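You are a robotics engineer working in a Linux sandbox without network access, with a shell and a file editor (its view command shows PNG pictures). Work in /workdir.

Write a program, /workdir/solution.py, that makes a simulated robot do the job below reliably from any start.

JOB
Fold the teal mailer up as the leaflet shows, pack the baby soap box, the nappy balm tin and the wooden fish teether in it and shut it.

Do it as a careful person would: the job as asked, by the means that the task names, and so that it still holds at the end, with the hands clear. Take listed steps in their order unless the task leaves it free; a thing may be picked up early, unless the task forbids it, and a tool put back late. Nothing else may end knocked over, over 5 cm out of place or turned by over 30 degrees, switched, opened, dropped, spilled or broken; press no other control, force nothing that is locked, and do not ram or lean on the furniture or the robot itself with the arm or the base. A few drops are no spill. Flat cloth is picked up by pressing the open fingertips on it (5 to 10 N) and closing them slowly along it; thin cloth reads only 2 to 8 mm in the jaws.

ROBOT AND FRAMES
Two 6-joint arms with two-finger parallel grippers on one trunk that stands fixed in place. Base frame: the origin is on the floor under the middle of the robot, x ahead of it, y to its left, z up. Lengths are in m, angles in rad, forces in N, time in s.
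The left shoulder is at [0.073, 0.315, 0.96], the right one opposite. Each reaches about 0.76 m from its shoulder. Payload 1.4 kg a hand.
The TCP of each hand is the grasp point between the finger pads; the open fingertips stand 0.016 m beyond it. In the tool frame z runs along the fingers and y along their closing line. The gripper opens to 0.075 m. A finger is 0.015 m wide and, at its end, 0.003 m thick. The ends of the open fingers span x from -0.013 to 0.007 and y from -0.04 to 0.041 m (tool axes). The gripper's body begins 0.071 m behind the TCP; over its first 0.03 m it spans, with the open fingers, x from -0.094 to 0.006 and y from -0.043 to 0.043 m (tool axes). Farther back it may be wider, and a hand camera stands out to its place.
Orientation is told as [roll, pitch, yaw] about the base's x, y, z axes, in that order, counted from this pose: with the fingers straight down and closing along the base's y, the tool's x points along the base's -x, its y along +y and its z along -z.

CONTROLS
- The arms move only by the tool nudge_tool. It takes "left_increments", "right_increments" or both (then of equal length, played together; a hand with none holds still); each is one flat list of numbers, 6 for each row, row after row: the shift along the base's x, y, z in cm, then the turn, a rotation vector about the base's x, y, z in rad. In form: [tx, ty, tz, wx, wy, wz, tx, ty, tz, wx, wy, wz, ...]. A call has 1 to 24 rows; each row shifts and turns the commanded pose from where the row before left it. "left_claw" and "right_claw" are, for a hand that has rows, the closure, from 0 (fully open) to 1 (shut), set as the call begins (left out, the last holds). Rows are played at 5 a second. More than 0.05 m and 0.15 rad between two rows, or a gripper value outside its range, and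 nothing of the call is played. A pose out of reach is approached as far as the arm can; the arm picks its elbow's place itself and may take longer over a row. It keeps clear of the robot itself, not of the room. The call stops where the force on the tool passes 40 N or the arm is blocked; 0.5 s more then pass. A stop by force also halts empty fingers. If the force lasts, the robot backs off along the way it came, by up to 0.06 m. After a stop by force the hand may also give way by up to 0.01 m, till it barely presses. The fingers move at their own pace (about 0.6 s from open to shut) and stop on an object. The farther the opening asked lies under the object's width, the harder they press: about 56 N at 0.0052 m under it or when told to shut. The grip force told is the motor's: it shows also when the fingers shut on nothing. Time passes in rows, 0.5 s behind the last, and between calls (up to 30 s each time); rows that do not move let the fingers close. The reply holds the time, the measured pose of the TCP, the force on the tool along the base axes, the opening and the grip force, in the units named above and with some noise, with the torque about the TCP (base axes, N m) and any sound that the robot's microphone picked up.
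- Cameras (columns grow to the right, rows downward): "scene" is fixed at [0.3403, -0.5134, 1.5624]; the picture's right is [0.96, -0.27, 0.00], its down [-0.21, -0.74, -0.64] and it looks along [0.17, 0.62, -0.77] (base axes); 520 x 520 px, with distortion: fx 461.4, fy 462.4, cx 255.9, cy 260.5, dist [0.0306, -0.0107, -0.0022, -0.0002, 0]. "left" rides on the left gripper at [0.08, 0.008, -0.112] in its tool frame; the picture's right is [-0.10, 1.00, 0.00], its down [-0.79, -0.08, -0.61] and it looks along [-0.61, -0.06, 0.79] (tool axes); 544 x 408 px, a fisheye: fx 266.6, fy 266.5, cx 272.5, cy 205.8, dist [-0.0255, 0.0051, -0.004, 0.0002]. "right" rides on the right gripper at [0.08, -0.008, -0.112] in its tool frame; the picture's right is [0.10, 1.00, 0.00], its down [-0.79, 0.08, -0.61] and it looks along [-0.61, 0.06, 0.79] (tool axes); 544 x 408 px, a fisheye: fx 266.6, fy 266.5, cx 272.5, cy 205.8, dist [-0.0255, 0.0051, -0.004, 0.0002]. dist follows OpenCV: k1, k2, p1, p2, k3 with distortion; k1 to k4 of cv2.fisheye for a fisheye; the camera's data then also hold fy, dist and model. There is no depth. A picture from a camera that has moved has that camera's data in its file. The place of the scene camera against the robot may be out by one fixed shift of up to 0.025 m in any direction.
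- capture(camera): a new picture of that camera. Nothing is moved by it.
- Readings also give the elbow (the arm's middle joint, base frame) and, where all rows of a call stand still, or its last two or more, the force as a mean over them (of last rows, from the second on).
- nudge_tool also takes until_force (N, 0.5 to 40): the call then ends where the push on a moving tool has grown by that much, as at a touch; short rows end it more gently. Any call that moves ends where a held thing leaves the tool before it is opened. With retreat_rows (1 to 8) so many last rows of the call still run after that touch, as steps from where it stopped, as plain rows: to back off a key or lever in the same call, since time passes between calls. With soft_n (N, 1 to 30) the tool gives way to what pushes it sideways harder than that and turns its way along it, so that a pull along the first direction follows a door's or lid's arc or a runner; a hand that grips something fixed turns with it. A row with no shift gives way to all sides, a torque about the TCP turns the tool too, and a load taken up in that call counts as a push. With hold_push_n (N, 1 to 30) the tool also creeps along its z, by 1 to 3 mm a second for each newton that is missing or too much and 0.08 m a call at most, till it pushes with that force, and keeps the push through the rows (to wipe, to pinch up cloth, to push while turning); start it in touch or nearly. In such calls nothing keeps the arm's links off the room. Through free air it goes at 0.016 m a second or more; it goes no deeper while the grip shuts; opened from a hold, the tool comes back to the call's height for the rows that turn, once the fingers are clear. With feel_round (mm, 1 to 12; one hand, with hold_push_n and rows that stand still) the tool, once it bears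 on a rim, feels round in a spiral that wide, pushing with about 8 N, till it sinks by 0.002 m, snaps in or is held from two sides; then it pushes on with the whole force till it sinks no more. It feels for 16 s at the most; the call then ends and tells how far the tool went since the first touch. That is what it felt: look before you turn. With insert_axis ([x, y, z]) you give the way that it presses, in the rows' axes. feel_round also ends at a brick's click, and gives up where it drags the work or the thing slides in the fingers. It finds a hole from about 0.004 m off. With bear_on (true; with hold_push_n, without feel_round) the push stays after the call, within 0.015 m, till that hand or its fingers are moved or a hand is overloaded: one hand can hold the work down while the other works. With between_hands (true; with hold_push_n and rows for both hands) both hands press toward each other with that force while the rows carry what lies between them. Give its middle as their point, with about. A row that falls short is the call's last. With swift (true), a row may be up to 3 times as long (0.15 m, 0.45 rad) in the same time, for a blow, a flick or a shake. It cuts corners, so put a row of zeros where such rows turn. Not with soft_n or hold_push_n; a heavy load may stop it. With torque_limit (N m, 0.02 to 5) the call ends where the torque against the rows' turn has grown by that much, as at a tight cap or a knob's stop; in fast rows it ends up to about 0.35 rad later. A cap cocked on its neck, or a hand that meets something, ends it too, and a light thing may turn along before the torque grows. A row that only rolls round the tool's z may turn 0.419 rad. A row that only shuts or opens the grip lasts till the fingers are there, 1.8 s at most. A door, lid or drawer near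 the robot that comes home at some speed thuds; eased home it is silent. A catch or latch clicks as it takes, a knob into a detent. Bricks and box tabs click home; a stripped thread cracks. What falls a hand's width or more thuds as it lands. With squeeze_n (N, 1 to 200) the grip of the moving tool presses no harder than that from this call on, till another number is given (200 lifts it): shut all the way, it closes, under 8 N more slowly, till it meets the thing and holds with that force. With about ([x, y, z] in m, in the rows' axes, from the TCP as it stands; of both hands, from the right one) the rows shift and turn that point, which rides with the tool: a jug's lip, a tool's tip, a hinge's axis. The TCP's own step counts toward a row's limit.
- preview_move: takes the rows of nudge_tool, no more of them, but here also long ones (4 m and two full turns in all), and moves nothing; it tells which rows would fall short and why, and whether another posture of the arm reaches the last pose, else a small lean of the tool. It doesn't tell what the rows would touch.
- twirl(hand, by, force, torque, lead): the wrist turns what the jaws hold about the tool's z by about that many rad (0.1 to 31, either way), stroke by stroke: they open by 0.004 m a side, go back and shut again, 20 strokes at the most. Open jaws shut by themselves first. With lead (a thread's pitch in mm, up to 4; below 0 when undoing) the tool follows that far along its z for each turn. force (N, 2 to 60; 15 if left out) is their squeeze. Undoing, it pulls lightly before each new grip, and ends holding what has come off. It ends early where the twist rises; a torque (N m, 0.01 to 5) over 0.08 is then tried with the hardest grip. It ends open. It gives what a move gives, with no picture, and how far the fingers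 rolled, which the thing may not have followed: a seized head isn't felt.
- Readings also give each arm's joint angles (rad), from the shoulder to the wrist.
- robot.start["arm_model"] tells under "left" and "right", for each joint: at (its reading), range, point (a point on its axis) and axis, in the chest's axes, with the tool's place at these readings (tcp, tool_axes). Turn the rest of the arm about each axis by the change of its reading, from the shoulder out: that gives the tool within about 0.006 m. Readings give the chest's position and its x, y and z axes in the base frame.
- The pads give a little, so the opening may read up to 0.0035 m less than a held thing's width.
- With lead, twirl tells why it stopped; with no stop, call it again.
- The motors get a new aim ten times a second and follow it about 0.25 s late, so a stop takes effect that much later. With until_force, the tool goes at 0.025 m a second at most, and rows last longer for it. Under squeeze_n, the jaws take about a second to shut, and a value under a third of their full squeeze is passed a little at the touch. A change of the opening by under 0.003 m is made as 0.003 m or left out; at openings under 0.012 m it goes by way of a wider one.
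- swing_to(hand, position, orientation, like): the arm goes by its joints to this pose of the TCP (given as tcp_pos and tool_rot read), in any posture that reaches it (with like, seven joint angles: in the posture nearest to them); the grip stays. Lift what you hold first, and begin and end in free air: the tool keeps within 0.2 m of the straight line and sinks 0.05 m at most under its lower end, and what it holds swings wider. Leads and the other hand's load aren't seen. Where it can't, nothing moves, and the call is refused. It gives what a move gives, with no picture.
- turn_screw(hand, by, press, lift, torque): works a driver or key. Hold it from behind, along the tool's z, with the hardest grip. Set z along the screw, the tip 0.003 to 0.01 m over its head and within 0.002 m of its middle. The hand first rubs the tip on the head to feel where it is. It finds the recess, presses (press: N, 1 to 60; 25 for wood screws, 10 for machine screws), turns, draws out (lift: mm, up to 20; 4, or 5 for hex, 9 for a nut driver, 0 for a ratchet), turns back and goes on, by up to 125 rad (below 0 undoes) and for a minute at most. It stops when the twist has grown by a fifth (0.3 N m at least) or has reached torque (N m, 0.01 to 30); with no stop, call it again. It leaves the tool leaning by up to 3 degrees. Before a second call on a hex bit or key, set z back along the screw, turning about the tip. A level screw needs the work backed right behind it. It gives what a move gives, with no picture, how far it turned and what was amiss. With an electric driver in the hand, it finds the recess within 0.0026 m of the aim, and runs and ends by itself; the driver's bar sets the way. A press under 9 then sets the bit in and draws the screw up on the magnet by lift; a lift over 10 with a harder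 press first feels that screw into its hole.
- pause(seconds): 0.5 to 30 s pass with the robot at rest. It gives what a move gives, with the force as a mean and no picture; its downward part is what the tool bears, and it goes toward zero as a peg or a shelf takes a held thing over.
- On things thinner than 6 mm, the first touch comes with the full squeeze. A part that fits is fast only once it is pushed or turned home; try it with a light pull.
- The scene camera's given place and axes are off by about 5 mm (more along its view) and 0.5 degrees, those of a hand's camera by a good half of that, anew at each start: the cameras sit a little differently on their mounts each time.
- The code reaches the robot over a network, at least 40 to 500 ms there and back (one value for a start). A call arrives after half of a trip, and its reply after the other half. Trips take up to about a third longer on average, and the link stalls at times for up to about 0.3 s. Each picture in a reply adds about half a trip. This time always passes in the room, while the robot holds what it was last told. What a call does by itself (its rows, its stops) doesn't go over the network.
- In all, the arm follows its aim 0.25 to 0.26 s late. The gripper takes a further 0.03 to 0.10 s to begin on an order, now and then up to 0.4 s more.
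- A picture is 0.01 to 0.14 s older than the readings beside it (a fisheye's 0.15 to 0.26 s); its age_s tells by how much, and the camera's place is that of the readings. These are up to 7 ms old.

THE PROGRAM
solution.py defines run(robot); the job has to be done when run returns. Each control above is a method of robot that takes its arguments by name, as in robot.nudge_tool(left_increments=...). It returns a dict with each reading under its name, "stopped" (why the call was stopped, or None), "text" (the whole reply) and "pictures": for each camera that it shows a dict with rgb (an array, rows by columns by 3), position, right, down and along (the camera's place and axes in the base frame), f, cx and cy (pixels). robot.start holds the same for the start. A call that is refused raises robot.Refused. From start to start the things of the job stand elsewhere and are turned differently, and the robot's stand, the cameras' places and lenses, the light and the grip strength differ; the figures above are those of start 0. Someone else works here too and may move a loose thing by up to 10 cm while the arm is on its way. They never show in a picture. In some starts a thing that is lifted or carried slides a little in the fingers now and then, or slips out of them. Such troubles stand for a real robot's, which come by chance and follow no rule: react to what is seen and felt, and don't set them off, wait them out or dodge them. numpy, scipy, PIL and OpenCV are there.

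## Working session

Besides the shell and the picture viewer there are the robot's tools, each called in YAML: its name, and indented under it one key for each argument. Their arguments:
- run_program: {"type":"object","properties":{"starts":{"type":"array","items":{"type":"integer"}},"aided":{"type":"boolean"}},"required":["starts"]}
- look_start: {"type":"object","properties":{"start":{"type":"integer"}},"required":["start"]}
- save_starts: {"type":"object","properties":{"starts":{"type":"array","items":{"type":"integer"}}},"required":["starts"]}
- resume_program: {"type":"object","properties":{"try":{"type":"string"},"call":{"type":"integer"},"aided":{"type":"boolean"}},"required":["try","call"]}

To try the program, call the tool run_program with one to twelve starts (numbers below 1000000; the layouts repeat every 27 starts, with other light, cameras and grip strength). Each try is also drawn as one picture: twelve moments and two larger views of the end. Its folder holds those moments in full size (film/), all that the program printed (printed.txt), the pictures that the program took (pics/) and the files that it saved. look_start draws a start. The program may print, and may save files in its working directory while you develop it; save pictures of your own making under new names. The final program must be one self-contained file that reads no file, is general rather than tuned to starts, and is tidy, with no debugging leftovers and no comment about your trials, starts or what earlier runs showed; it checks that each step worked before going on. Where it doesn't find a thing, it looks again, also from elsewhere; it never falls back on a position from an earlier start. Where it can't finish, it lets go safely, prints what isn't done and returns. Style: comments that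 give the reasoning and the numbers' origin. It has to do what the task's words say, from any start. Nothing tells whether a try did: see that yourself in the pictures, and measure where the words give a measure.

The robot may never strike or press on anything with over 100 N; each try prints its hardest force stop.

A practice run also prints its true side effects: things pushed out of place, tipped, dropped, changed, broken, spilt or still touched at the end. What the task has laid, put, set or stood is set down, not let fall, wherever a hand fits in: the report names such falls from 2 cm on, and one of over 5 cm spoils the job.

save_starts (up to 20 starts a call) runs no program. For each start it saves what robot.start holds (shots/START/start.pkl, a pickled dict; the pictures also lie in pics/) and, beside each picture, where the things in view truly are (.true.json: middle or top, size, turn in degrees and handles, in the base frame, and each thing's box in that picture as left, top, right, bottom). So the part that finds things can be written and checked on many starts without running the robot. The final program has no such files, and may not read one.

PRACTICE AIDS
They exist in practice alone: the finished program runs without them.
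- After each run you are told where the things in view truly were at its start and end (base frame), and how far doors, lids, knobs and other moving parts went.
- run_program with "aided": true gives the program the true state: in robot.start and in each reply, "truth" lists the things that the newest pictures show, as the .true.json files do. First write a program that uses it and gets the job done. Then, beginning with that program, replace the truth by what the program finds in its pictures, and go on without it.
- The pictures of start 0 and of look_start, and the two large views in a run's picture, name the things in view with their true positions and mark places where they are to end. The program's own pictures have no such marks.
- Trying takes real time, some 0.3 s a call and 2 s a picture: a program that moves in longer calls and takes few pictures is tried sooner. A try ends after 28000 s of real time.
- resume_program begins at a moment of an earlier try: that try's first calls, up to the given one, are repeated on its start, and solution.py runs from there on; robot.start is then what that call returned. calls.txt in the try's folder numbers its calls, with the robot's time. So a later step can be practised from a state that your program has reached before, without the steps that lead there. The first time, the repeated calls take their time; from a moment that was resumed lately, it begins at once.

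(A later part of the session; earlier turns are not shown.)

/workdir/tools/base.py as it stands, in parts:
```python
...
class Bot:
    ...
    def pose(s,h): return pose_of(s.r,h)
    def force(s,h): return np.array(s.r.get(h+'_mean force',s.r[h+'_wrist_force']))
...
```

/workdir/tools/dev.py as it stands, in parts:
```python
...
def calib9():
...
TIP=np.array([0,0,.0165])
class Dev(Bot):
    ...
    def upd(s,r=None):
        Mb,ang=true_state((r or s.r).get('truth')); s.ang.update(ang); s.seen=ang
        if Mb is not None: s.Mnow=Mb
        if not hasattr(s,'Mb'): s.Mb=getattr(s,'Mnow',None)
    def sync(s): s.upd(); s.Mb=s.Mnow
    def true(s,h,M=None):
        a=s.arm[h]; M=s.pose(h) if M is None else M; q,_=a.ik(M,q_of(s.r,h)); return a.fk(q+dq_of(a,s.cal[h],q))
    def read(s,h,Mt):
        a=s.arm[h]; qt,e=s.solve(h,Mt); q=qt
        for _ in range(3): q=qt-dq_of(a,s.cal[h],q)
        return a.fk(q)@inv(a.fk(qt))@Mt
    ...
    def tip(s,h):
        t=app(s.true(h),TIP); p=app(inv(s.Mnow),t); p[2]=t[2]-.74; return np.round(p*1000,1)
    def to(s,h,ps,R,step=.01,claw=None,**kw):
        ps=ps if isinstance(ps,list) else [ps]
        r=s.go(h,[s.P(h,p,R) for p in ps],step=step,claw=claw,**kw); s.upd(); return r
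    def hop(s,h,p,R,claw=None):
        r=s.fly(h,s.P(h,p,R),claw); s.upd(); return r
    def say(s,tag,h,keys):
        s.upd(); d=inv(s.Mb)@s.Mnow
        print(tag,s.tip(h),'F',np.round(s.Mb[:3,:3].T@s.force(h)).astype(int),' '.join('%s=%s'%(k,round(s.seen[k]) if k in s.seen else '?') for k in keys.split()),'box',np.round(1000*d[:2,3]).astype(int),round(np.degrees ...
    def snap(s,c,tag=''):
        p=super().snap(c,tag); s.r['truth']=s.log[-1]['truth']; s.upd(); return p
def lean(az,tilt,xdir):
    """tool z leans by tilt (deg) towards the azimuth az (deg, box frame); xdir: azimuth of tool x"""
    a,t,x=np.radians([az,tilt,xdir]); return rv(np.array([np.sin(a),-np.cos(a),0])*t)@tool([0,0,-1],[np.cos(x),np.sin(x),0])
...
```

```bash
cd /workdir; cat tools/dev.py; cat tools/box.py; cat tools/flat.py; cat tools/cam.py
```

```text
from flat import *
from scipy.optimize import least_squares
def grav(arm,q):
    M,pts,axs,fr=arm.fk(q,True)
    com=[(1,(pts[1]+pts[2])/2,1.4),(2,(pts[2]+pts[3])/2,1.0),(3,pts[4],.45),(4,pts[5],.4),(5,app(M,[-.044,0,-.085]),.6)]
    return np.array([sum(axs[i]@np.cross(c-pts[i],[0,0,-9.8*m]) for k,c,m in com if k>=i) for i in range(6)])
def dq_of(arm,x,q): return x[6:12]+x[12:18]*grav(arm,q)+x[18:24]*(q-arm.at)
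def calib9():
    if os.path.exists('/workdir/v/cal9.pkl'): return pickle.load(open('/workdir/v/cal9.pkl','rb'))
    D=pickle.load(open('/workdir/v/c4.pkl','rb')); st=pickle.load(open('/workdir/shots/9/start.pkl','rb')); out={}
    for h,rows in D.items():
        arm=Arm(st,h)
        def res(x):
            o=[]
            for q,g,d,C,X,_,_n in rows:
                A=arm.fk(q+dq_of(arm,x,q))@X@T(rv(x[3:6]),x[:3])@inv(X); B=C@inv(X)
                o.append(np.r_[1000*(A-B)[:3,3],150*lg(A[:3,:3]@B[:3,:3].T)])
            return np.r_[np.ravel(o),x[:3]/.003,x[3:6]/.006,x[6:12]/.05,x[12:]/.02]
        out[h]=least_squares(res,np.zeros(24),loss='cauchy').x
    pickle.dump(out,open('/workdir/v/cal9.pkl','wb')); return out
SH={'front wall':'F','back wall':'B','lid':'lid','tuck flap':'tuck'}
for a,b in (('right','R'),('left','L')):
    for k,v in (('front ear','eF'),('back ear','eB'),('outer wall','o'),('wall top','t'),('inner wall','i'),('lid wing','w')): SH[a+' '+k]=v+b
def true_state(tr):
    ang={}; piv={}; Mb=None
    for t in tr or []:
        n=t['name'][12:]
        if t['name']=='teal mailer': Mb=T(rz(np.radians(t['yaw'])),t['centre']); tilt=t['tilt']
        if n in SH: ang[SH[n]]=t['now']; piv[SH[n]]=np.array(t['pivot'])
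    if Mb is not None and tilt<2:
        F=frames({k:np.radians(v) for k,v in ang.items()}); A=[[0,0,0]];B=[Mb[:3,3]]
        for k in ('F','B','oL','oR'):
            if k in piv: A.append(PAN[k]['pivot']); B.append(piv[k])
        if len(A)>3:
            A=np.array(A,float)[:,:2];B=np.array(B)[:,:2]; a=(A-A.mean(0))@[1,1j]; c=(B-B.mean(0))@[1,1j]
            R=rz(np.angle((c*a.conj()).sum())); Mb=T(R,np.r_[B.mean(0)-R[:2,:2]@A.mean(0),.7415])
    return Mb,ang
KP=np.array([200,160,170,17,16,9.])
TIP=np.array([0,0,.0165])
class Dev(Bot):
    def __init__(s,robot,start=9):
        st=pickle.load(open('/workdir/shots/%d/start.pkl'%start,'rb')); super().__init__(robot,st)
        s.cal=calib9(); s.ang={}; s.upd()
        if s.r['time_s']>0:
            pass
    def upd(s,r=None):
        Mb,ang=true_state((r or s.r).get('truth')); s.ang.update(ang); s.seen=ang
        if Mb is not None: s.Mnow=Mb
        if not hasattr(s,'Mb'): s.Mb=getattr(s,'Mnow',None)
    def sync(s): s.upd(); s.Mb=s.Mnow
    def true(s,h,M=None):
        a=s.arm[h]; M=s.pose(h) if M is None else M; q,_=a.ik(M,q_of(s.r,h)); return a.fk(q+dq_of(a,s.cal[h],q))
    def read(s,h,Mt):
        a=s.arm[h]; qt,e=s.solve(h,Mt); q=qt
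        for _ in range(3): q=qt-dq_of(a,s.cal[h],q)
        return a.fk(q)@inv(a.fk(qt))@Mt
    def P(s,h,p,R):
        R=s.Mb[:3,:3]@R; t=app(s.Mb,np.array(p[:3])/1000.); t[2]=.74+p[2]/1000
        M=s.read(h,T(R,t-R@TIP))
        if len(p)>3:
            a=s.arm[h]; q,_=s.solve(h,M); A,pts,axs,_=a.fk(q,True)
            M=a.fk(q+np.cross(axs,t-pts)@(s.Mb[:3,:3]@np.array(p[3:],float))/KP)@inv(A)@M
        return M
    def tip(s,h):
        t=app(s.true(h),TIP); p=app(inv(s.Mnow),t); p[2]=t[2]-.74; return np.round(p*1000,1)
    def to(s,h,ps,R,step=.01,claw=None,**kw):
        ps=ps if isinstance(ps,list) else [ps]
        r=s.go(h,[s.P(h,p,R) for p in ps],step=step,claw=claw,**kw); s.upd(); return r
    def hop(s,h,p,R,claw=None):
        r=s.fly(h,s.P(h,p,R),claw); s.upd(); return r
    def say(s,tag,h,keys):
        s.upd(); d=inv(s.Mb)@s.Mnow
        print(tag,s.tip(h),'F',np.round(s.Mb[:3,:3].T@s.force(h)).astype(int),' '.join('%s=%s'%(k,round(s.seen[k]) if k in s.seen else '?') for k in keys.split()),'box',np.round(1000*d[:2,3]).astype(int),round(np.degrees(np.arctan2(d[1,0],d[0,0]))))
    def snap(s,c,tag=''):
        p=super().snap(c,tag); s.r['truth']=s.log[-1]['truth']; s.upd(); return p
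def lean(az,tilt,xdir):
    """tool z leans by tilt (deg) towards the azimuth az (deg, box frame); xdir: azimuth of tool x"""
    a,t,x=np.radians([az,tilt,xdir]); return rv(np.array([np.sin(a),-np.cos(a),0])*t)@tool([0,0,-1],[np.cos(x),np.sin(x),0])
def _look(s,h,tag=''):
    """flat blank only: true tool pose from the hand's picture"""
    s.r.update(s.robot.pause(seconds=.5)); p=s.snap(h,tag); x=s.cal[h]; M=s.pose(h); X=inv(M)@cam_pose(p)@T(rv(x[3:6]),x[:3])
    C,r,ok,H,m,P=fit_cam(with_pose(p,s.true(h)@X),s.Mnow,(10,6,4,3,2)); Mt=C@inv(X)
    t=app(Mt,TIP); q=app(inv(s.Mnow),t); q[2]=t[2]-.74
    return np.round(q*1000,1)
Dev.look=_look
def _touch(s,h,p,R,deep=7):
    """down on to the table at p; returns the table's z in the model's terms"""
    s.to(h,[(p[0],p[1],8),(p[0],p[1],-4,0,0,-2)],R,step=.006); return s.tip(h)[2]
Dev.touch=_touch
def guarded(f):
    def run(robot):
        b=Dev(robot)
        try: f(b,robot)
        except Abort:
            import traceback; print('ABORT at line',[x.lineno for x in traceback.extract_tb(sys.exc_info()[2]) if 'solution' in x.filename])
            for c in ('scene','left','right'): b.snap(c,'abort')
        b.save()
        if hasattr(robot,'_n'): print('calls',robot._n)
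    return run
from base import *
from cam import *
TH=0.0028
def _panels():
    P={}
    def add(n,parent,pivot,axis,pts,free):
        P[n]=dict(parent=parent,pivot=np.r_[np.array(pivot)/1000,0],axis=np.array(axis,float),pts=np.array(pts)/1000,free=free)
    def sym(r): return r+[(-u,v) for u,v in r[::-1]]
    add('base',None,(0,0),(1,0,0),sym([(103.3,-54),(103.3,54)]),[])
    add('F','base',(0,-54),(-1,0,0),[(11.5,-112.6),(99.8,-112.6),(99.8,-54),(-99.8,-54),(-99.8,-112.6),(-11.5,-112.6)],[0,4])
    add('B','base',(0,54),(1,0,0),sym([(99.8,54),(99.8,111.9)]),[])
    add('lid','B',(0,111.9),(1,0,0),sym([(92.3,111.9),(92.3,216.6)]),[])
    add('tuck','lid',(0,216.6),(1,0,0),sym([(88.5,216.6),(86.5,254),(82,264),(72,269.7)]),[0,1,2,3,4,5,6])
    for s,n in ((1,'R'),(-1,'L')):
        def side(name,parent,u,pts,free):
            add(name+n,parent,(s*u,0),(0,-s,0),[(s*a,b) for a,b in pts],free)
        ear=[(99.8,57),(146,57),(150.3,61),(150.3,94.3),(126.3,109.1),(99.8,110.6)]
        side('eF','F',99.8,[(a,-b) for a,b in ear],[0,2,3,4])
        side('eB','B',99.8,ear,[0,2,3,4])
        side('o','base',103.3,[(103.3,-56.1),(161.4,-56.1),(161.4,56.1),(103.3,56.1)],[0,2])
        side('t','o'+n,161.4,[(161.4,-52),(168.1,-52),(168.1,52),(161.4,52)],[])
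        side('i','t'+n,168.1,[(168.1,-52.1),(224.9,-49.1),(224.9,49.1),(168.1,52.1)],[0,1,2])
        side('w','lid',92.3,[(92.3,113.5),(100,115),(110,120),(122,131),(133,145.3),(141,159),(141,194),(92.3,210.2)],[1,2,3,4,5,6])
    return P
PAN=_panels(); HINGES=[n for n in PAN if n!='base']
def frames(ang):
    F={}
    for n,p in PAN.items():
        if p['parent'] is None: F[n]=np.eye(4); continue
        R=rod(p['axis'],ang.get(n,0.)); F[n]=F[p['parent']]@T(R,p['pivot']-R@p['pivot'])
    return F
def tealness(rgb):
    f=cv2.GaussianBlur(rgb.astype(np.float32),(0,0),0.7)
    return ((f[...,1]+f[...,2])/2-f[...,0])/(f.mean(-1)+12)
def cam_pose(p): return T(Rot.from_matrix(np.c_[p['right'],p['down'],p['along']]).as_matrix(),p['position'])
def with_pose(p,M):
    q=dict(p); q.update(position=M[:3,3],right=M[:3,0],down=M[:3,1],along=M[:3,2]); return q
def draw(p,Mbox,ang,im=None,s=2):
    im=cv2.resize(p['rgb'],None,fx=s,fy=s,interpolation=cv2.INTER_CUBIC) if im is None else im
    for n,F in frames(ang).items():
        q=PAN[n]['pts']; t=np.linspace(0,1,8)[:,None,None]
        e=(q*(1-t)+np.roll(q,-1,0)*t).transpose(1,0,2).reshape(-1,2)
        uv=project(p,app(Mbox@F,np.c_[e,np.zeros(len(e))]))
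        cv2.polylines(im,[np.int32(((uv+.5)*s-.5)*16)],True,(255,60,0),1,cv2.LINE_AA,4)
    return im
from box import *
from scipy.ndimage import map_coordinates
def flat_samples(step=0.005):
    out=[]
    for n,p in PAN.items():
        q=p['pts']; c=q.mean(0)
        for i in p['free']:
            a,b=q[i],q[(i+1)%len(q)]; L=np.linalg.norm(b-a); t=(b-a)/L; nn=np.array([t[1],-t[0]]); nn*=np.sign(nn@(a-c))
            if n[0]=='e' and i==0: continue
            k=max(1,int(L/step))
            for j in range(k):
                x=a+(b-a)*(j+.5)/k
                if n[0]=='o' and abs(x[0])<.153: continue
                if n[0]=='i' and i==1 and .016<abs(x[1])<.04: continue
                out.append((x,nn,n+str(i)))
    for s in (1,-1):
        for r in (1,-1):
            for v in (.02,.024,.028,.032,.036):
                out.append((np.array([s*.0949,r*v]),np.array([s,0.]),'sl0')); out.append((np.array([s*.0983,r*v]),np.array([-s,0.]),'sl1'))
            out.append((np.array([s*.097,r*.018]),np.array([0.,r]),'sl2')); out.append((np.array([s*.097,r*.0387]),np.array([0.,-r]),'sl3'))
    return np.array([np.r_[o[0],0] for o in out]),np.array([np.r_[o[1],0] for o in out]),np.array([o[2] for o in out])
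SP,SN,SL=flat_samples()
def grip_mask(p,opening):
    m=np.zeros(p['rgb'].shape[:2],np.uint8); return m
def match(p,tl,P,N,rng):
    uv=project(p,P); tg=project(p,P+np.cross([0,0,1.],N)*1e-3)-uv; n=np.c_[tg[:,1],-tg[:,0]]; n/=np.linalg.norm(n,axis=1,keepdims=True)
    n*=np.sign(((project(p,P+N*1e-3)-uv)*n).sum(1))[:,None]
    s=np.arange(-rng-2,rng+2.01,0.5); X=uv[:,None]+s[None,:,None]*n[:,None]
    v=map_coordinates(tl,[X[...,1],X[...,0]],order=1,cval=np.nan)
    g=np.nan_to_num(v[:,:-4]-v[:,4:],nan=0); sm=s[2:-2]
    k=np.clip(np.argmax(g*np.exp(-.5*(sm/rng)**2),1),1,len(sm)-2); i=np.arange(len(P))
    a,b,c=g[i,k-1],g[i,k],g[i,k+1]; d=sm[k]+.5*np.clip(.5*(a-c)/np.minimum(a-2*b+c,-1e-9),-1,1)
    return uv+d[:,None]*n,n,b>0.12
def fit_cam(p,Mbox,rngs=(30,20,14,10,6,4,3,3,2)):
    tl=tealness(p['rgb']); C=inv(Mbox)@cam_pose(p)
    for rng in rngs:
        P=SP.copy(); P[:,2]=TH/2
        m,n,ok=match(with_pose(p,C),tl,P,SN,rng)
        def res(x): return ((project(with_pose(p,T(rv(x[3:])@C[:3,:3],C[:3,3]+x[:3])),P)-m)*n).sum(1)
        x=np.zeros(6)
        for _ in range(3):
            r=res(x); Jm=np.array([(res(x+1e-5*e)-r)/1e-5 for e in np.eye(6)]).T
            w=ok/(1+(r/(rng/4))**2)**2
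            H=Jm.T@(Jm*w[:,None])+np.diag([1e4]*3+[1e2]*3)*rng
            x-=np.linalg.solve(H,Jm.T@(w*r))
        r=res(x); C=T(rv(x[3:])@C[:3,:3],C[:3,3]+x[:3])
    return Mbox@C,r,ok&(abs(r)<1.2),H,m,P
import numpy as np, cv2
def project(p,P):
    P=np.asarray(P,float); d=P-np.asarray(p['position'])
    x=d@np.asarray(p['right']); y=d@np.asarray(p['down']); z=d@np.asarray(p['along'])
    k=p['dist']
    if p['model']=='fisheye':
        r=np.hypot(x,y); th=np.arctan2(r,z); t2=th*th
        s=th*(1+t2*(k[0]+t2*(k[1]+t2*(k[2]+t2*k[3]))))/np.maximum(r,1e-9)
        u,v=x*s,y*s
    else:
        z=np.maximum(z,1e-3);a,b=x/z,y/z; r2=a*a+b*b; g=1+r2*(k[0]+r2*(k[1]+r2*k[4]))
        u=a*g+2*k[2]*a*b+k[3]*(r2+2*a*a); v=b*g+k[2]*(r2+2*b*b)+2*k[3]*a*b
    return np.stack([p['f']*u+p['cx'],p['fy']*v+p['cy']],-1)
def ray(p,uv):
    uv=np.asarray(uv,float).reshape(-1,1,2)
    K=np.array([[p['f'],0,p['cx']],[0,p['fy'],p['cy']],[0,0,1]])
    if p['model']=='fisheye': n=cv2.fisheye.undistortPoints(uv,K,np.asarray(p['dist'],float))
    else: n=cv2.undistortPoints(uv,K,np.asarray(p['dist'],float))
    n=n.reshape(-1,2)
    d=n[:,:1]*np.asarray(p['right'])+n[:,1:]*np.asarray(p['down'])+np.asarray(p['along'])
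    return d/np.linalg.norm(d,axis=1,keepdims=True)
def onplane(p,uv,z):
    d=ray(p,uv); o=np.asarray(p['position']); return o+d*((z-o[2])/d[:,2:])
def ortho(p,o,u,v,w,h,res):
    a,b=np.meshgrid(np.arange(w)*res,np.arange(h)*res)
    P=np.asarray(o)+a[...,None]*np.asarray(u)+b[...,None]*np.asarray(v)
    m=project(p,P).astype(np.float32)
    return cv2.remap(np.ascontiguousarray(p['rgb']),m[...,0],m[...,1],cv2.INTER_CUBIC)
```

View /workdir/start0/pics/000_scene.png

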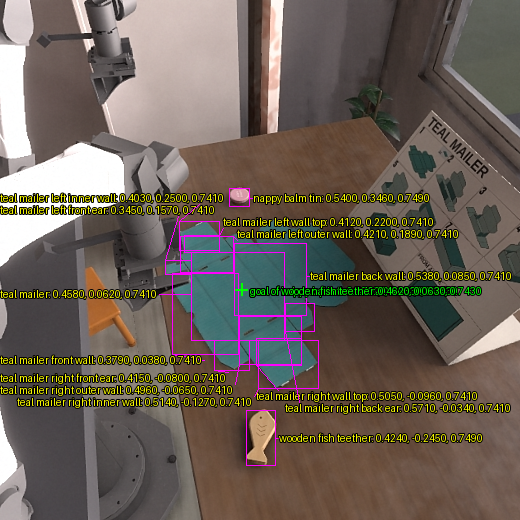

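```bash
cd /workdir; ls runs/013_start9 runs/013_start9/* | head -50; cat runs/013_start9/printed.txt | head -60; cat runs/013_start9/calls.txt | cut -c1-150| head -40; ls v; ls pics; cat shots/9/pics/*scene*.true.json | head -c 3000
```

```text
runs/013_start9/calls.txt
runs/013_start9/film.png
runs/013_start9/log.pkl
runs/013_start9/printed.txt
runs/013_start9/solution.py

runs/013_start9:
calls.txt
film
film.png
log.pkl
pics
printed.txt
solution.py

runs/013_start9/film:
00_0s.png
01_5s.png
02_12s.png
03_12s.png
04_18s.png
05_21s.png
06_26s.png
07_32s.png
08_38s.png
09_38s.png
10_41s.png
11_42s.png

runs/013_start9/pics:
000_left.json
000_left.png
000_right.json
000_right.png
000_scene.json
000_scene.png
012_scene.json
012_scene.png
013_right.json
013_right.png
016_right.json
016_right.png
031_scene.json
031_scene.png
032_left.json
032_left.png
033_right.json
033_right.png
press [-1.  47.9  0.6] F [-3 -2  9]  box [0 0] 0
drag [-3.6 65.   1.4] F [2 2 9]  box [ 4 33] 1
table -0.6 [  57.9 -118.3   -1.2]
edge [  49.6 -112.6    0.6] F [-3 -6  6] F=0 eFR=0 eFL=0 box [0 0] 0
edge [  49.6 -112.5    0.8] F [-3 -5  5] F=0 eFR=0 eFL=0 box [0 0] 0
edge [  49.3 -112.5    1.1] F [-3 -3  2] F=0 eFR=0 eFL=0 box [0 0] 0
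edge [  49.3 -112.4    1.5] F [ 1 -5 -1] F=0 eFR=0 eFL=0 box [0 0] 0
edge [  48.9 -112.1    2.8] F [ 1 -5 -2] F=1 eFR=0 eFL=0 box [0 0] 0
arc10 [  45.  -102.7   11.3] F [-1  0 -1] F=1 eFR=0 eFL=0 box [0 0] 0
arc20 [ 44.3 -98.4  19.8] F [ 0  0 -1] F=1 eFR=0 eFL=0 box [0 0] 0
arc30 [ 45.7 -94.2  29. ] F [ 0 -1 -1] F=1 eFR=0 eFL=0 box [0 0] 0
arc40 [ 45.9 -89.4  36.8] F [ 0 -1 -1] F=1 eFR=0 eFL=0 box [0 0] 0
arc50 [ 47.2 -85.3  42.6] F [ 0  0 -2] F=1 eFR=0 eFL=0 box [0 0] 0
off [  48.5 -105.9   51.5] F [-2  1 -1] F=1 eFR=0 eFL=0 box [0 0] 0
ABORT at line [20]
calls 28
1 2.3 s nudge_tool
2 5.4 s nudge_tool
3 7.8 s nudge_tool
4 10.1 s nudge_tool
5 11.9 s nudge_tool
6 14.3 s nudge_tool
7 17.7 s nudge_tool
8 20.9 s nudge_tool
9 21.1 s capture
10 21.4 s capture
11 24.7 s nudge_tool
12 25.9 s pause
13 26.2 s capture
14 29.1 s nudge_tool
15 30.0 s nudge_tool
16 31.0 s nudge_tool
17 31.9 s nudge_tool
18 33.1 s nudge_tool
19 34.2 s nudge_tool
20 35.6 s nudge_tool
21 36.9 s nudge_tool
22 38.3 s nudge_tool
23 39.6 s nudge_tool
24 41.0 s nudge_tool
25 41.2 s capture
26 41.6 s capture
27 41.9 s capture
a.png
blank.npy
c1.pkl
c3.pkl
c4.pkl
cal9.pkl
s0.png
scenes0.png
scenes1.png
scenes2.png
{"time_s": 0.0, "things": [{"name": "teal mailer", "centre": [0.333, 0.003, 0.741], "size": [0.206, 0.108, 0.003], "yaw": -91.0, "tilt": 0, "foot_top_z": [0.74, 0.743], "box": [207, 235, 292, 293]}, {"name": "baby soap box", "centre": [0.469, 0.451, 0.749], "size": [0.075, 0.048, 0.019], "yaw": 64.0, "tilt": 0, "foot_top_z": [0.74, 0.759], "box": [64, 166, 101, 199]}, {"name": "teal mailer inside", "top": [0.337, 0.003, 0.743], "size": [0.162, 0.081], "yaw": -91.0}, {"name": "nappy balm tin", "centre": [0.491, 0.267, 0.749], "size": [0.05, 0.05, 0.019], "yaw": -99.0, "tilt": 0, "foot_top_z": [0.74, 0.759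]}, {"name": "wooden fish teether", "centre": [0.286, -0.413, 0.749], "size": [0.088, 0.046, 0.018], "yaw": 152.0, "tilt": 0, "foot_top_z": [0.74, 0.758], "box": [405, 289, 435, 323]}, {"name": "teal mailer right outer wall", "centre": [0.33, -0.13, 0.741], "moves": "turns", "axis": [-1.0, 0.02, 0.0], "pivot": [0.331, -0.101, 0.741], "now": -0.0, "shut_open": [90.0, 0.0], "box": [290, 250, 319, 297]}, {"name": "teal mailer right wall top", "centre": [0.329, -0.162, 0.741], "moves": "turns", "axis": [-1.0, 0.02, 0.0], "pivot": [0.329, -0.159, 0.741], "now": 0.0, "shut_open": [90.0, 0.0], "box": [313, 260, 321, 296]}, {"name": "teal mailer right front ear", "centre": [0.249, -0.119, 0.741], "handles": [[0.252, -0.137, 0.741]], "moves": "turns", "axis": [-1.0, 0.02, 0.0], "pivot": [0.247, -0.095, 0.741], "now": -0.0, "shut_open": [90.0, 0.0], "box": [285, 293, 308, 316]}, {"name": "teal mailer right back ear", "centre": [0.412, -0.123, 0.741], "handles": [[0.408, -0.141, 0.741]], "moves": "turns", "axis": [-1.0, 0.02, 0.0], "pivot": [0.415, -0.099, 0.741], "now": 0.0, "shut_open": [90.0, 0.0]}, {"name": "teal mailer right inner wall", "centre": [0.329, -0.194, 0.741], "handles": [[0.328, -0.215, 0.741]], "moves": "turns", "axis": [-1.0, 0.02, 0.0], "pivot": [0.329, -0.165, 0.741], "now": 0.0, "shut_open": [90.0, 0.0], "box": [316, 263, 339, 298]}, {"name": "teal mailer front wall", "centre": [0.25, 0.005, 0.741], "moves": "turns", "axis": [0.02, 1.0, 0.0], "pivot": [0.279, 0.004, 0.741], "now": 0.0, "shut_open": [90.0, 0.0], "box": [203, 278, 289, 315]}, {"name": "teal mailer back wall", "centre": [0.416, 0.001, 0.741], "moves": "turns", "axis": [-0.02, -1.0, 0.0], "pivot": [0.387, 0.001, 0.741], "now": -0.0, "shut_open": [90.0, 0.0], "box": [216, 213, 292, 248]}, {"name":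 "teal mailer left wall top", "centre": [0.337, 0.167, 0.741], "moves": "turns", "axis": [1.0, -0.02, 0.0], "pivot": [0.337, 0.164, 0.741], "now": 0.0, "shut_open": [90.0, 0.0], "box": [180, 237, 190, 272]}, {"name": "teal mailer left outer wall", "centre": [0.336, 0.135, 0.741], "moves": "turns", "axis": [1.0, -0.02, 0.0], "pivot": [0.336, 0.106, 0.741], "now": -0.0, "shut_open": [90.0, 0.0], "box": [183, 230, 215, 278]}, {"name": "teal mailer left front ear", "centre": [0.254, 0.128, 0.741], "handles": [[0.259, 0.146, 0.741]], "moves": "turns", "axis": [1.0, -0.02, 0.0], "pivot": 
```

View /workdir/runs/013_start9/film.png

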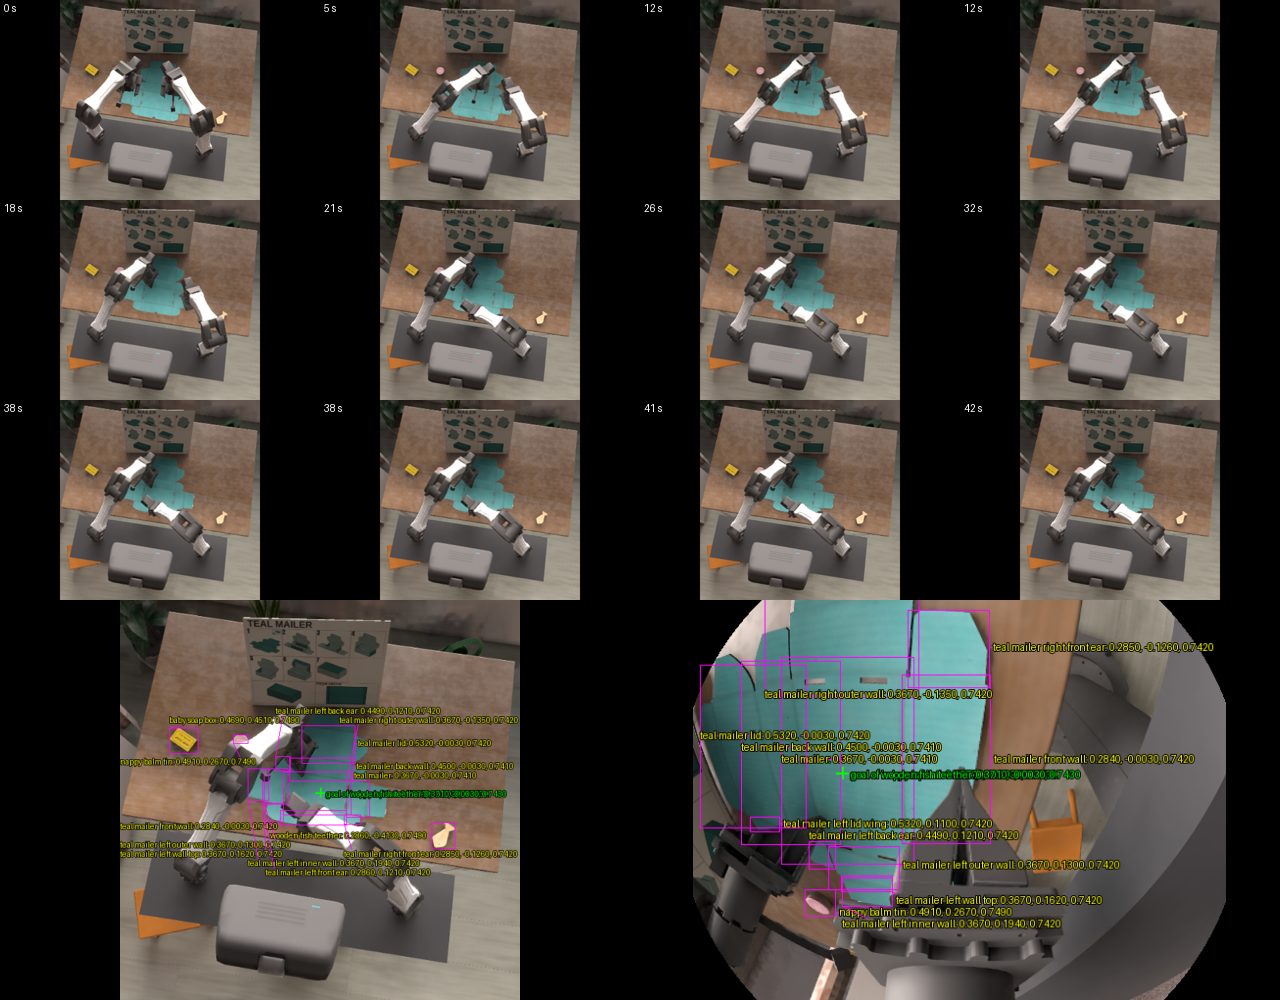

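View /workdir/v/scenes0.png

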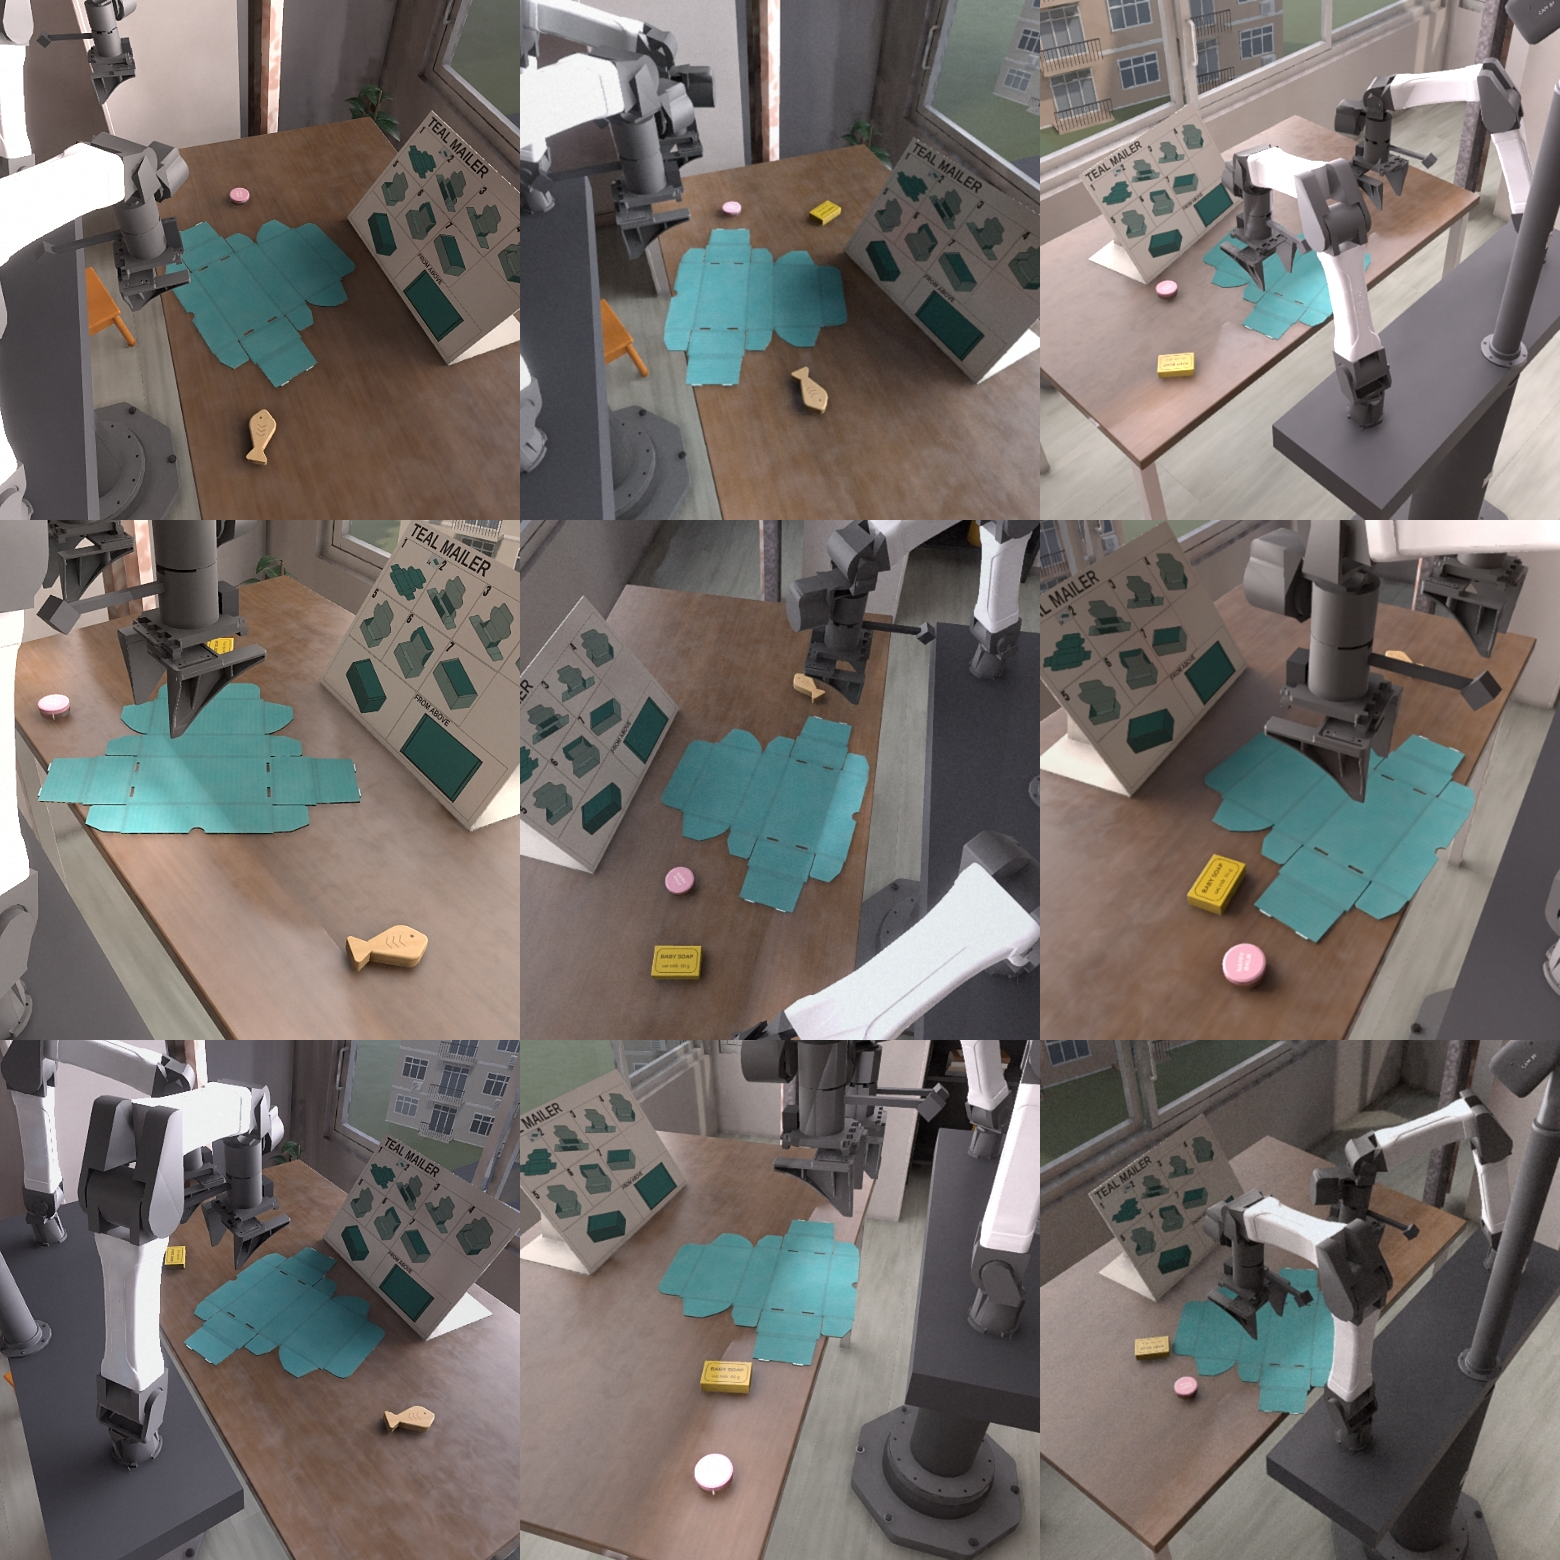

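```bash
cd /workdir; cat runs/009_start9/solution.py; cat runs/009_start9/printed.txt | head -70
python3 - <<'E'
import re
s=open('tools/dev.py').read()
s=s.replace("s.cal=calib9(); s.ang={}; s.upd()","s.cal=calib9(); s.ang={}; s.tp={'left':TIP,'right':TIP}; s.upd()")
s=s.replace("M=s.read(h,T(R,t-R@TIP))","M=s.read(h,T(R,t-R@s.tp[h]))").replace("t=app(s.true(h),TIP); p=app","t=app(s.true(h),s.tp[h]); p=app")
open('tools/dev.py','w').write(s)
E
```

```text
import sys; sys.path.insert(0,'/workdir/tools')
from dev import *
def run(robot):
    b=Dev(robot)
    RL=lean(0,20,-90)
    b.hop('right',(235,0,60),lean(180,25,-90),claw=1)
    b.hop('left',(-20,0,50),RL,claw=1); b.to('left',[(-20,0,10),(-20,0,-8)],RL,step=.006)
    b.snap('scene'); K='oR tR iR'
    for tilt,op in ((10,0),(0,0),(20,0),(25,20),(45,20),(58,20)):
        RR=lean(180,tilt,-90); d=RR[:,1]*np.sign(RR[2,1])*op/2
        def at(p): return np.array(p,float)+d
        print('== tilt',tilt,'open',op)
        b.hop('right',at((236,0,30)),RR,claw=1-op/75)
        b.to('right',[at((236,0,8)),at((236,0,-6))],RR,step=.006); print(' table',b.tip('right')-d,b.look('right')-d)
        for p in [(228,0,-5),(220,0,-4),(217,0,0),(217,0,3),(216,0,7),(214,0,11),(210,0,15)]:
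            b.to('right',at(p),RR,step=.004); b.upd(); print('  ',np.round(b.tip('right')-d,1),np.round(b.Mb[:3,:3].T@b.force('right')),[round(b.ang[k]) for k in K.split()])
            if p[0]==220: print(' push',b.look('right')-d)
        b.to('right',[at((240,0,15)),at((240,0,30))],RR); b.sync()
        if b.ang['iR']>3 or b.ang['tR']>3: print('set',b.ang)
    b.save()
== tilt 10 open 0
 table [234.3   0.2  -3.1] [233.7   0.1   1.1]
   [232.7   0.   -3. ] [ 6.  2. 13.] [0, 0, 0]
   [232.2   0.   -2.9] [ 7.  0. 12.] [0, 0, 0]
 push [233.4   0.    1. ]
   [224.9  -0.6  -1.5] [5. 1. 2.] [0, 0, 0]
   [225.1  -0.6  -0.3] [ 3.  1. -1.] [0, 0, 0]
   [224.9  -0.7   3.6] [ 4.  0. -2.] [2, 1, 1]
   [224.4  -0.7   8.4] [ 4.  1. -2.] [2, 2, 2]
   [223.3  -0.6  11.5] [ 6.  1. -2.] [2, 3, 3]
== tilt 0 open 0
 table [234.9  -1.2  -3.2] [234.3  -1.6   1.1]
   [233.   -1.3  -2.6] [ 3. -1.  8.] [0, 1, 1]
   [229.9  -1.6  -2.5] [ 4. -1.  5.] [0, 1, 1]
 push [231.3  -1.7   0.9]
   [225.   -1.8  -1. ] [ 4. -0. -2.] [0, 1, 1]
   [225.1  -1.8   1.7] [ 4.  1. -2.] [1, 1, 1]
   [224.6  -1.8   6.3] [ 4.  1. -1.] [2, 2, 2]
   [223.7  -2.   10.4] [ 5.  1. -1.] [3, 4, 4]
   [222.8  -0.8  14. ] [ 6.  1. -1.] [3, 6, 5]
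== tilt 20 open 0
 table [236.   -0.7  -2.9] [233.9  -0.7   1. ]
   [234.5  -1.   -2.8] [ 8.  1. 15.] [0, 1, 1]
   [233.8  -1.3  -3.3] [11.  1. 17.] [0, 1, 1]
 push [234.4  -1.    0.8]
   [225.5  -1.   -1.9] [3. 0. 2.] [0, 0, 1]
   [225.6  -0.8  -0.8] [ 3.  0. -2.] [0, 0, 1]
   [224.9  -1.    3.9] [3. 2. 0.] [2, 1, 1]
   [224.5  -0.9   6.7] [ 6.  0. -1.] [3, 2, 1]
   [223.8  -0.8   9.6] [ 6.  0. -2.] [3, 3, 3]
== tilt 25 open 20
 table [236.0631  -0.8     -2.7262] [235.6631  -0.9      1.3738]
   [234.9  -0.7  -2.5] [ 8.  1. 12.] [0, 1, 1]
   [233.2  -1.2  -3. ] [13.  3. 19.] [0, 1, 1]
 push [234.3631  -0.7      0.8738]
   [233.2  -1.2  -2.8] [11.  1. 15.] [0, 1, 1]
   [223.9  -2.1   0.3] [ 3. -0.  0.] [0, 1, 1]
   [223.5  -2.3   4.4] [ 4. -1. -2.] [2, 1, 1]
   [223.   -2.3   8.7] [ 4.  1. -1.] [3, 2, 2]
   [221.8  -2.4  11.4] [ 6. -0. -2.] [3, 3, 3]
== tilt 45 open 20
 table [236.3711  -1.4     -2.1711] [234.5711  -1.2      0.9289]
   [230.1  -1.3  -2. ] [9. 2. 8.] [0, 1, 1]
   [223.2  -1.1  -1.9] [10.  1. 11.] [1, 1, 1]
 push [222.6711  -1.3     -0.6711]
   [219.1  -1.5  -1.3] [2. 1. 0.] [3, 1, 1]
   [218.4  -1.6   1.1] [ 1.  2. -1.] [4, 2, 1]
   [217.6  -1.2   5.9] [ 2.  2. -2.] [5, 2, 2]
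   [216.   -0.7   9.6] [ 1. -1. -2.] [6, 3, 3]
   [212.8  -0.3  14. ] [ 4.  3. -2.] [8, 5, 4]
== tilt 58 open 20
 table [236.0992  -2.1     -2.0805] [233.3992  -1.       2.3195]
   [229.5  -1.7  -1.8] [4. 1. 1.] [0, 1, 1]
   [224.2  -2.   -2. ] [15.  1.  7.] [0, 1, 1]
 push [223.5992  -0.5      2.3195]
   [223.4  -2.2  -1.6] [16.  0.  7.] [0, 1, 1]
   [223.8  -2.1  -1.3] [11.  0.  3.] [0, 0, 1]
   [224.1  -1.7  -0.1] [ 8.  1. -2.] [0, 0, 1]
   [223.6  -1.5   1.8] [ 9. -0. -2.] [0, 1, 1]
   [222.9  -1.4   3.3] [11.  2. -1.] [0, 2, 2]
```

```bash
cd /workdir; cat > solution.py <<'E'
import sys; sys.path.insert(0,'/workdir/tools')
from dev import *
@guarded
def run(b,robot):
    RL=lean(-20,25,-120)
    b.hop('right',(200,-40,120),lean(0,0,-60),claw=1)
    R=lean(0,0,-90); b.hop('left',(0,50,40),R,claw=0); b.to('left',[(0,50,10),(0,50,0,0,0,-4)],R,step=.006)
    b.to('left',[(0,50,0,0,2,-4),(0,105,0,0,2,-4)],R); b.to('left',(0,105,40),R); b.sync()
    b.hop('left',(-30,0,50),RL,claw=1); b.to('left',[(-30,0,10),(-30,0,0,0,0,-18)],RL,step=.006)
    RR=lean(180,40,-90); op=20; b.tp['right']=TIP+np.array([0,-np.sign(RR[2,1])*(op/2+2.5)/1000,0])
    b.hop('right',(160,-78,40),RR,claw=1-op/75)
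    b.snap('scene'); b.snap('right'); K='F eFR oR'
    z0=b.touch('right',(158,-78),RR); print('table',z0)
    for u,z,fu,fz in ((152,0,-4,-1),(150,0,-8,-1),(148,0,-8,0),(146,1,-8,0),(144,2,-6,0),(142,4,-4,0),(138,4,-2,0),(132,5,-2,0)):
        b.to('right',(u,-78,z0+z,fu,0,fz),RR,step=.002); b.say('edge','right',K)
    def arc(a,r): a=np.radians(a); return (99.8+r*np.cos(a),-78,z0+r*np.sin(a))
    if b.ang['eFR']<5: raise Abort
    b.snap('right')
    print('n',robot._n)
    for top,hold in ((20,0),(40,0),(60,0),(90,0),(90,20),(120,0)):
        a0=b.ang['eFR']
        ps=[arc(a,38) for a in np.arange(max(8,a0-25),top,10)]+[arc(top,38)]
        b.to('right',ps,RR); b.say('to %d'%top,'right',K)
        if hold: b.r=robot.pause(seconds=hold)
        b.to('right',ps[::-1][1:],RR,step=.02); b.say('   off','right',K)
        b.r=robot.pause(seconds=10); b.upd(); print('   10s',b.ang['eFR'])
    b.snap('right'); b.snap('left'); b.snap('scene')
E
```

```text
(no output)
```

run_program:
  starts: [9]
  aided: true

```text
start 9: the program ran to its end; ended at 30 s after 17 calls; force stops 1, the hardest at 40 N; side effects: gift mailer is still touched; gift mailer right front ear is still touched; picture: runs/014_start9/film.png
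truly, at the start (base frame, m): teal mailer middle [0.333, 0.003, 0.741], turned -91.0 degrees; baby soap box middle [0.469, 0.451, 0.749], turned 64.0 degrees; teal mailer inside top [0.337, 0.003, 0.743], turned -91.0 degrees; nappy balm tin middle [0.491, 0.267, 0.749], turned -99.0 degrees; wooden fish teether middle [0.286, -0.413, 0.749], turned 152.0 degrees; teal mailer right outer wall middle [0.33, -0.13, 0.741], turned to -0.0 degrees (shut 90.0, open 0.0); teal mailer right wall top middle [0.329, -0.162, 0.741], turned to 0.0 degrees (shut 90.0, open 0.0); teal mailer right front ear middle [0.249, -0.119, 0.741], turned to -0.0 degrees (shut 90.0, open 0.0); teal mailer right back ear middle [0.412, -0.123, 0.741], turned to 0.0 degrees (shut 90.0, open 0.0); teal mailer right inner wall middle [0.329, -0.194, 0.741], turned to 0.0 degrees (shut 90.0, open 0.0); teal mailer front wall middle [0.25, 0.005, 0.741], turned to 0.0 degrees (shut 90.0, open 0.0); teal mailer back wall middle [0.416, 0.001, 0.741], turned to -0.0 degrees (shut 90.0, open 0.0); teal mailer left wall top middle [0.337, 0.167, 0.741], turned to 0.0 degrees (shut 90.0, open 0.0); teal mailer left outer wall middle [0.336, 0.135, 0.741], turned to -0.0 degrees (shut 90.0, open 0.0); teal mailer left front ear middle [0.254, 0.128, 0.741], turned to -0.0 degrees (shut 90.0, open 0.0); teal mailer left inner wall middle [0.338, 0.199, 0.741], turned to 0.0 degrees (shut 90.0, open 0.0)
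truly, at the end (base frame, m): teal mailer middle [0.365, -0.003, 0.741], turned -91.0 degrees; baby soap box middle [0.469, 0.451, 0.749], turned 64.0 degrees; teal mailer inside top [0.369, -0.003, 0.743], turned -91.0 degrees; nappy balm tin middle [0.491, 0.267, 0.749], turned -99.0 degrees; teal mailer right front ear middle [0.282, -0.125, 0.742], turned to 0.2 degrees (shut 90.0, open 0.0); teal mailer right wall top middle [0.363, -0.167, 0.742], turned to -0.0 degrees (shut 90.0, open 0.0); teal mailer right outer wall middle [0.363, -0.135, 0.742], turned to 0.0 degrees (shut 90.0, open 0.0); teal mailer right inner wall middle [0.362, -0.199, 0.742], turned to -0.0 degrees (shut 90.0, open 0.0); teal mailer front wall middle [0.282, -0.002, 0.742], turned to 0.1 degrees (shut 90.0, open 0.0); teal mailer left outer wall middle [0.366, 0.13, 0.742], turned to 0.2 degrees (shut 90.0, open 0.0); teal mailer back wall middle [0.448, -0.004, 0.742], turned to 0.0 degrees (shut 90.0, open 0.0); teal mailer left front ear middle [0.284, 0.122, 0.742], turned to 0.1 degrees (shut 90.0, open 0.0); teal mailer left back ear middle [0.448, 0.12, 0.742], turned to 0.3 degrees (shut 90.0, open 0.0); teal mailer left wall top middle [0.367, 0.162, 0.742], turned to 0.0 degrees (shut 90.0, open 0.0); teal mailer left inner wall middle [0.367, 0.194, 0.742], turned to -0.0 degrees (shut 90.0, open 0.0); teal mailer right back ear middle [0.445, -0.127, 0.742], turned to 0.1 degrees (shut 90.0, open 0.0)
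truly, parts that move: teal mailer right outer wall turns from 90 (shut) to 0 (open) degrees: -0 at the start, -0 to 0.1 on the way, 0 at the end; teal mailer right wall top turns from 90 (shut) to 0 (open) degrees: 0 at the start, 0 to 0 on the way, -0 at the end; teal mailer right front ear turns from 90 (shut) to 0 (open) degrees: -0 at the start, -0 to 0.2 on the way, 0.2 at the end; teal mailer right back ear turns from 90 (shut) to 0 (open) degrees: 0 at the start, 0 to 0.1 on the way, 0.1 at the end; teal mailer right inner wall turns from 90 (shut) to 0 (open) degrees: 0 at the start, 0 to 0 on the way, -0 at the end; teal mailer front wall turns from 90 (shut) to 0 (open) degrees: 0 at the start, 0 to 0.1 on the way, 0.1 at the end; teal mailer back wall turns from 90 (shut) to 0 (open) degrees: -0 at the start, -0 to -0 on the way, 0 at the end; teal mailer left wall top turns from 90 (shut) to 0 (open) degrees: 0 at the start, 0 to 0 on the way, 0 at the end
table -3.0
edge [150.  -78.   -2.3] F [3 0 1] F=0 eFR=0 oR=0 box [0 0] 0
edge [148.9 -77.8  -1.6] F [ 8 -1  3] F=0 eFR=0 oR=0 box [0 0] 0
  ! ['stopped in row 2 (left hand): the force on the tool passed its limit at 40 N (the readings are from after the stop); the commanded pose is now the measured one']
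ABORT at line [15]
calls 18
```

```bash
cd /workdir; cat >> tools/dev.py <<'E'
def _bear(s,h,n,rows=8):
    s.r=s.robot.nudge_tool(**{h+'_increments':[0.]*6*rows},hold_push_n=n,bear_on=True)
    print('bear',np.round(s.force(h)),s.tip(h),[l for l in s.r['text'].split('\n') if not l.startswith(('time_s','left_','right_','chest','left joints','right joints','stops so far'))])
    s.cmd[h]=s.pose(h)
Dev.bear=_bear
E
python3 - <<'E'
s=open('/workdir/solution.py').read()
s=s.replace("(-30,0,0,0,0,-18)],RL,step=.006)","(-30,0,0,0,0,-3)],RL,step=.006); b.bear('left',14)")
s=s.replace("b.say('edge','right',K)","b.say('edge','right',K); print(np.round(b.force('left')))")
open('/workdir/solution.py','w').write(s)
E
```

```text
(no output)
```

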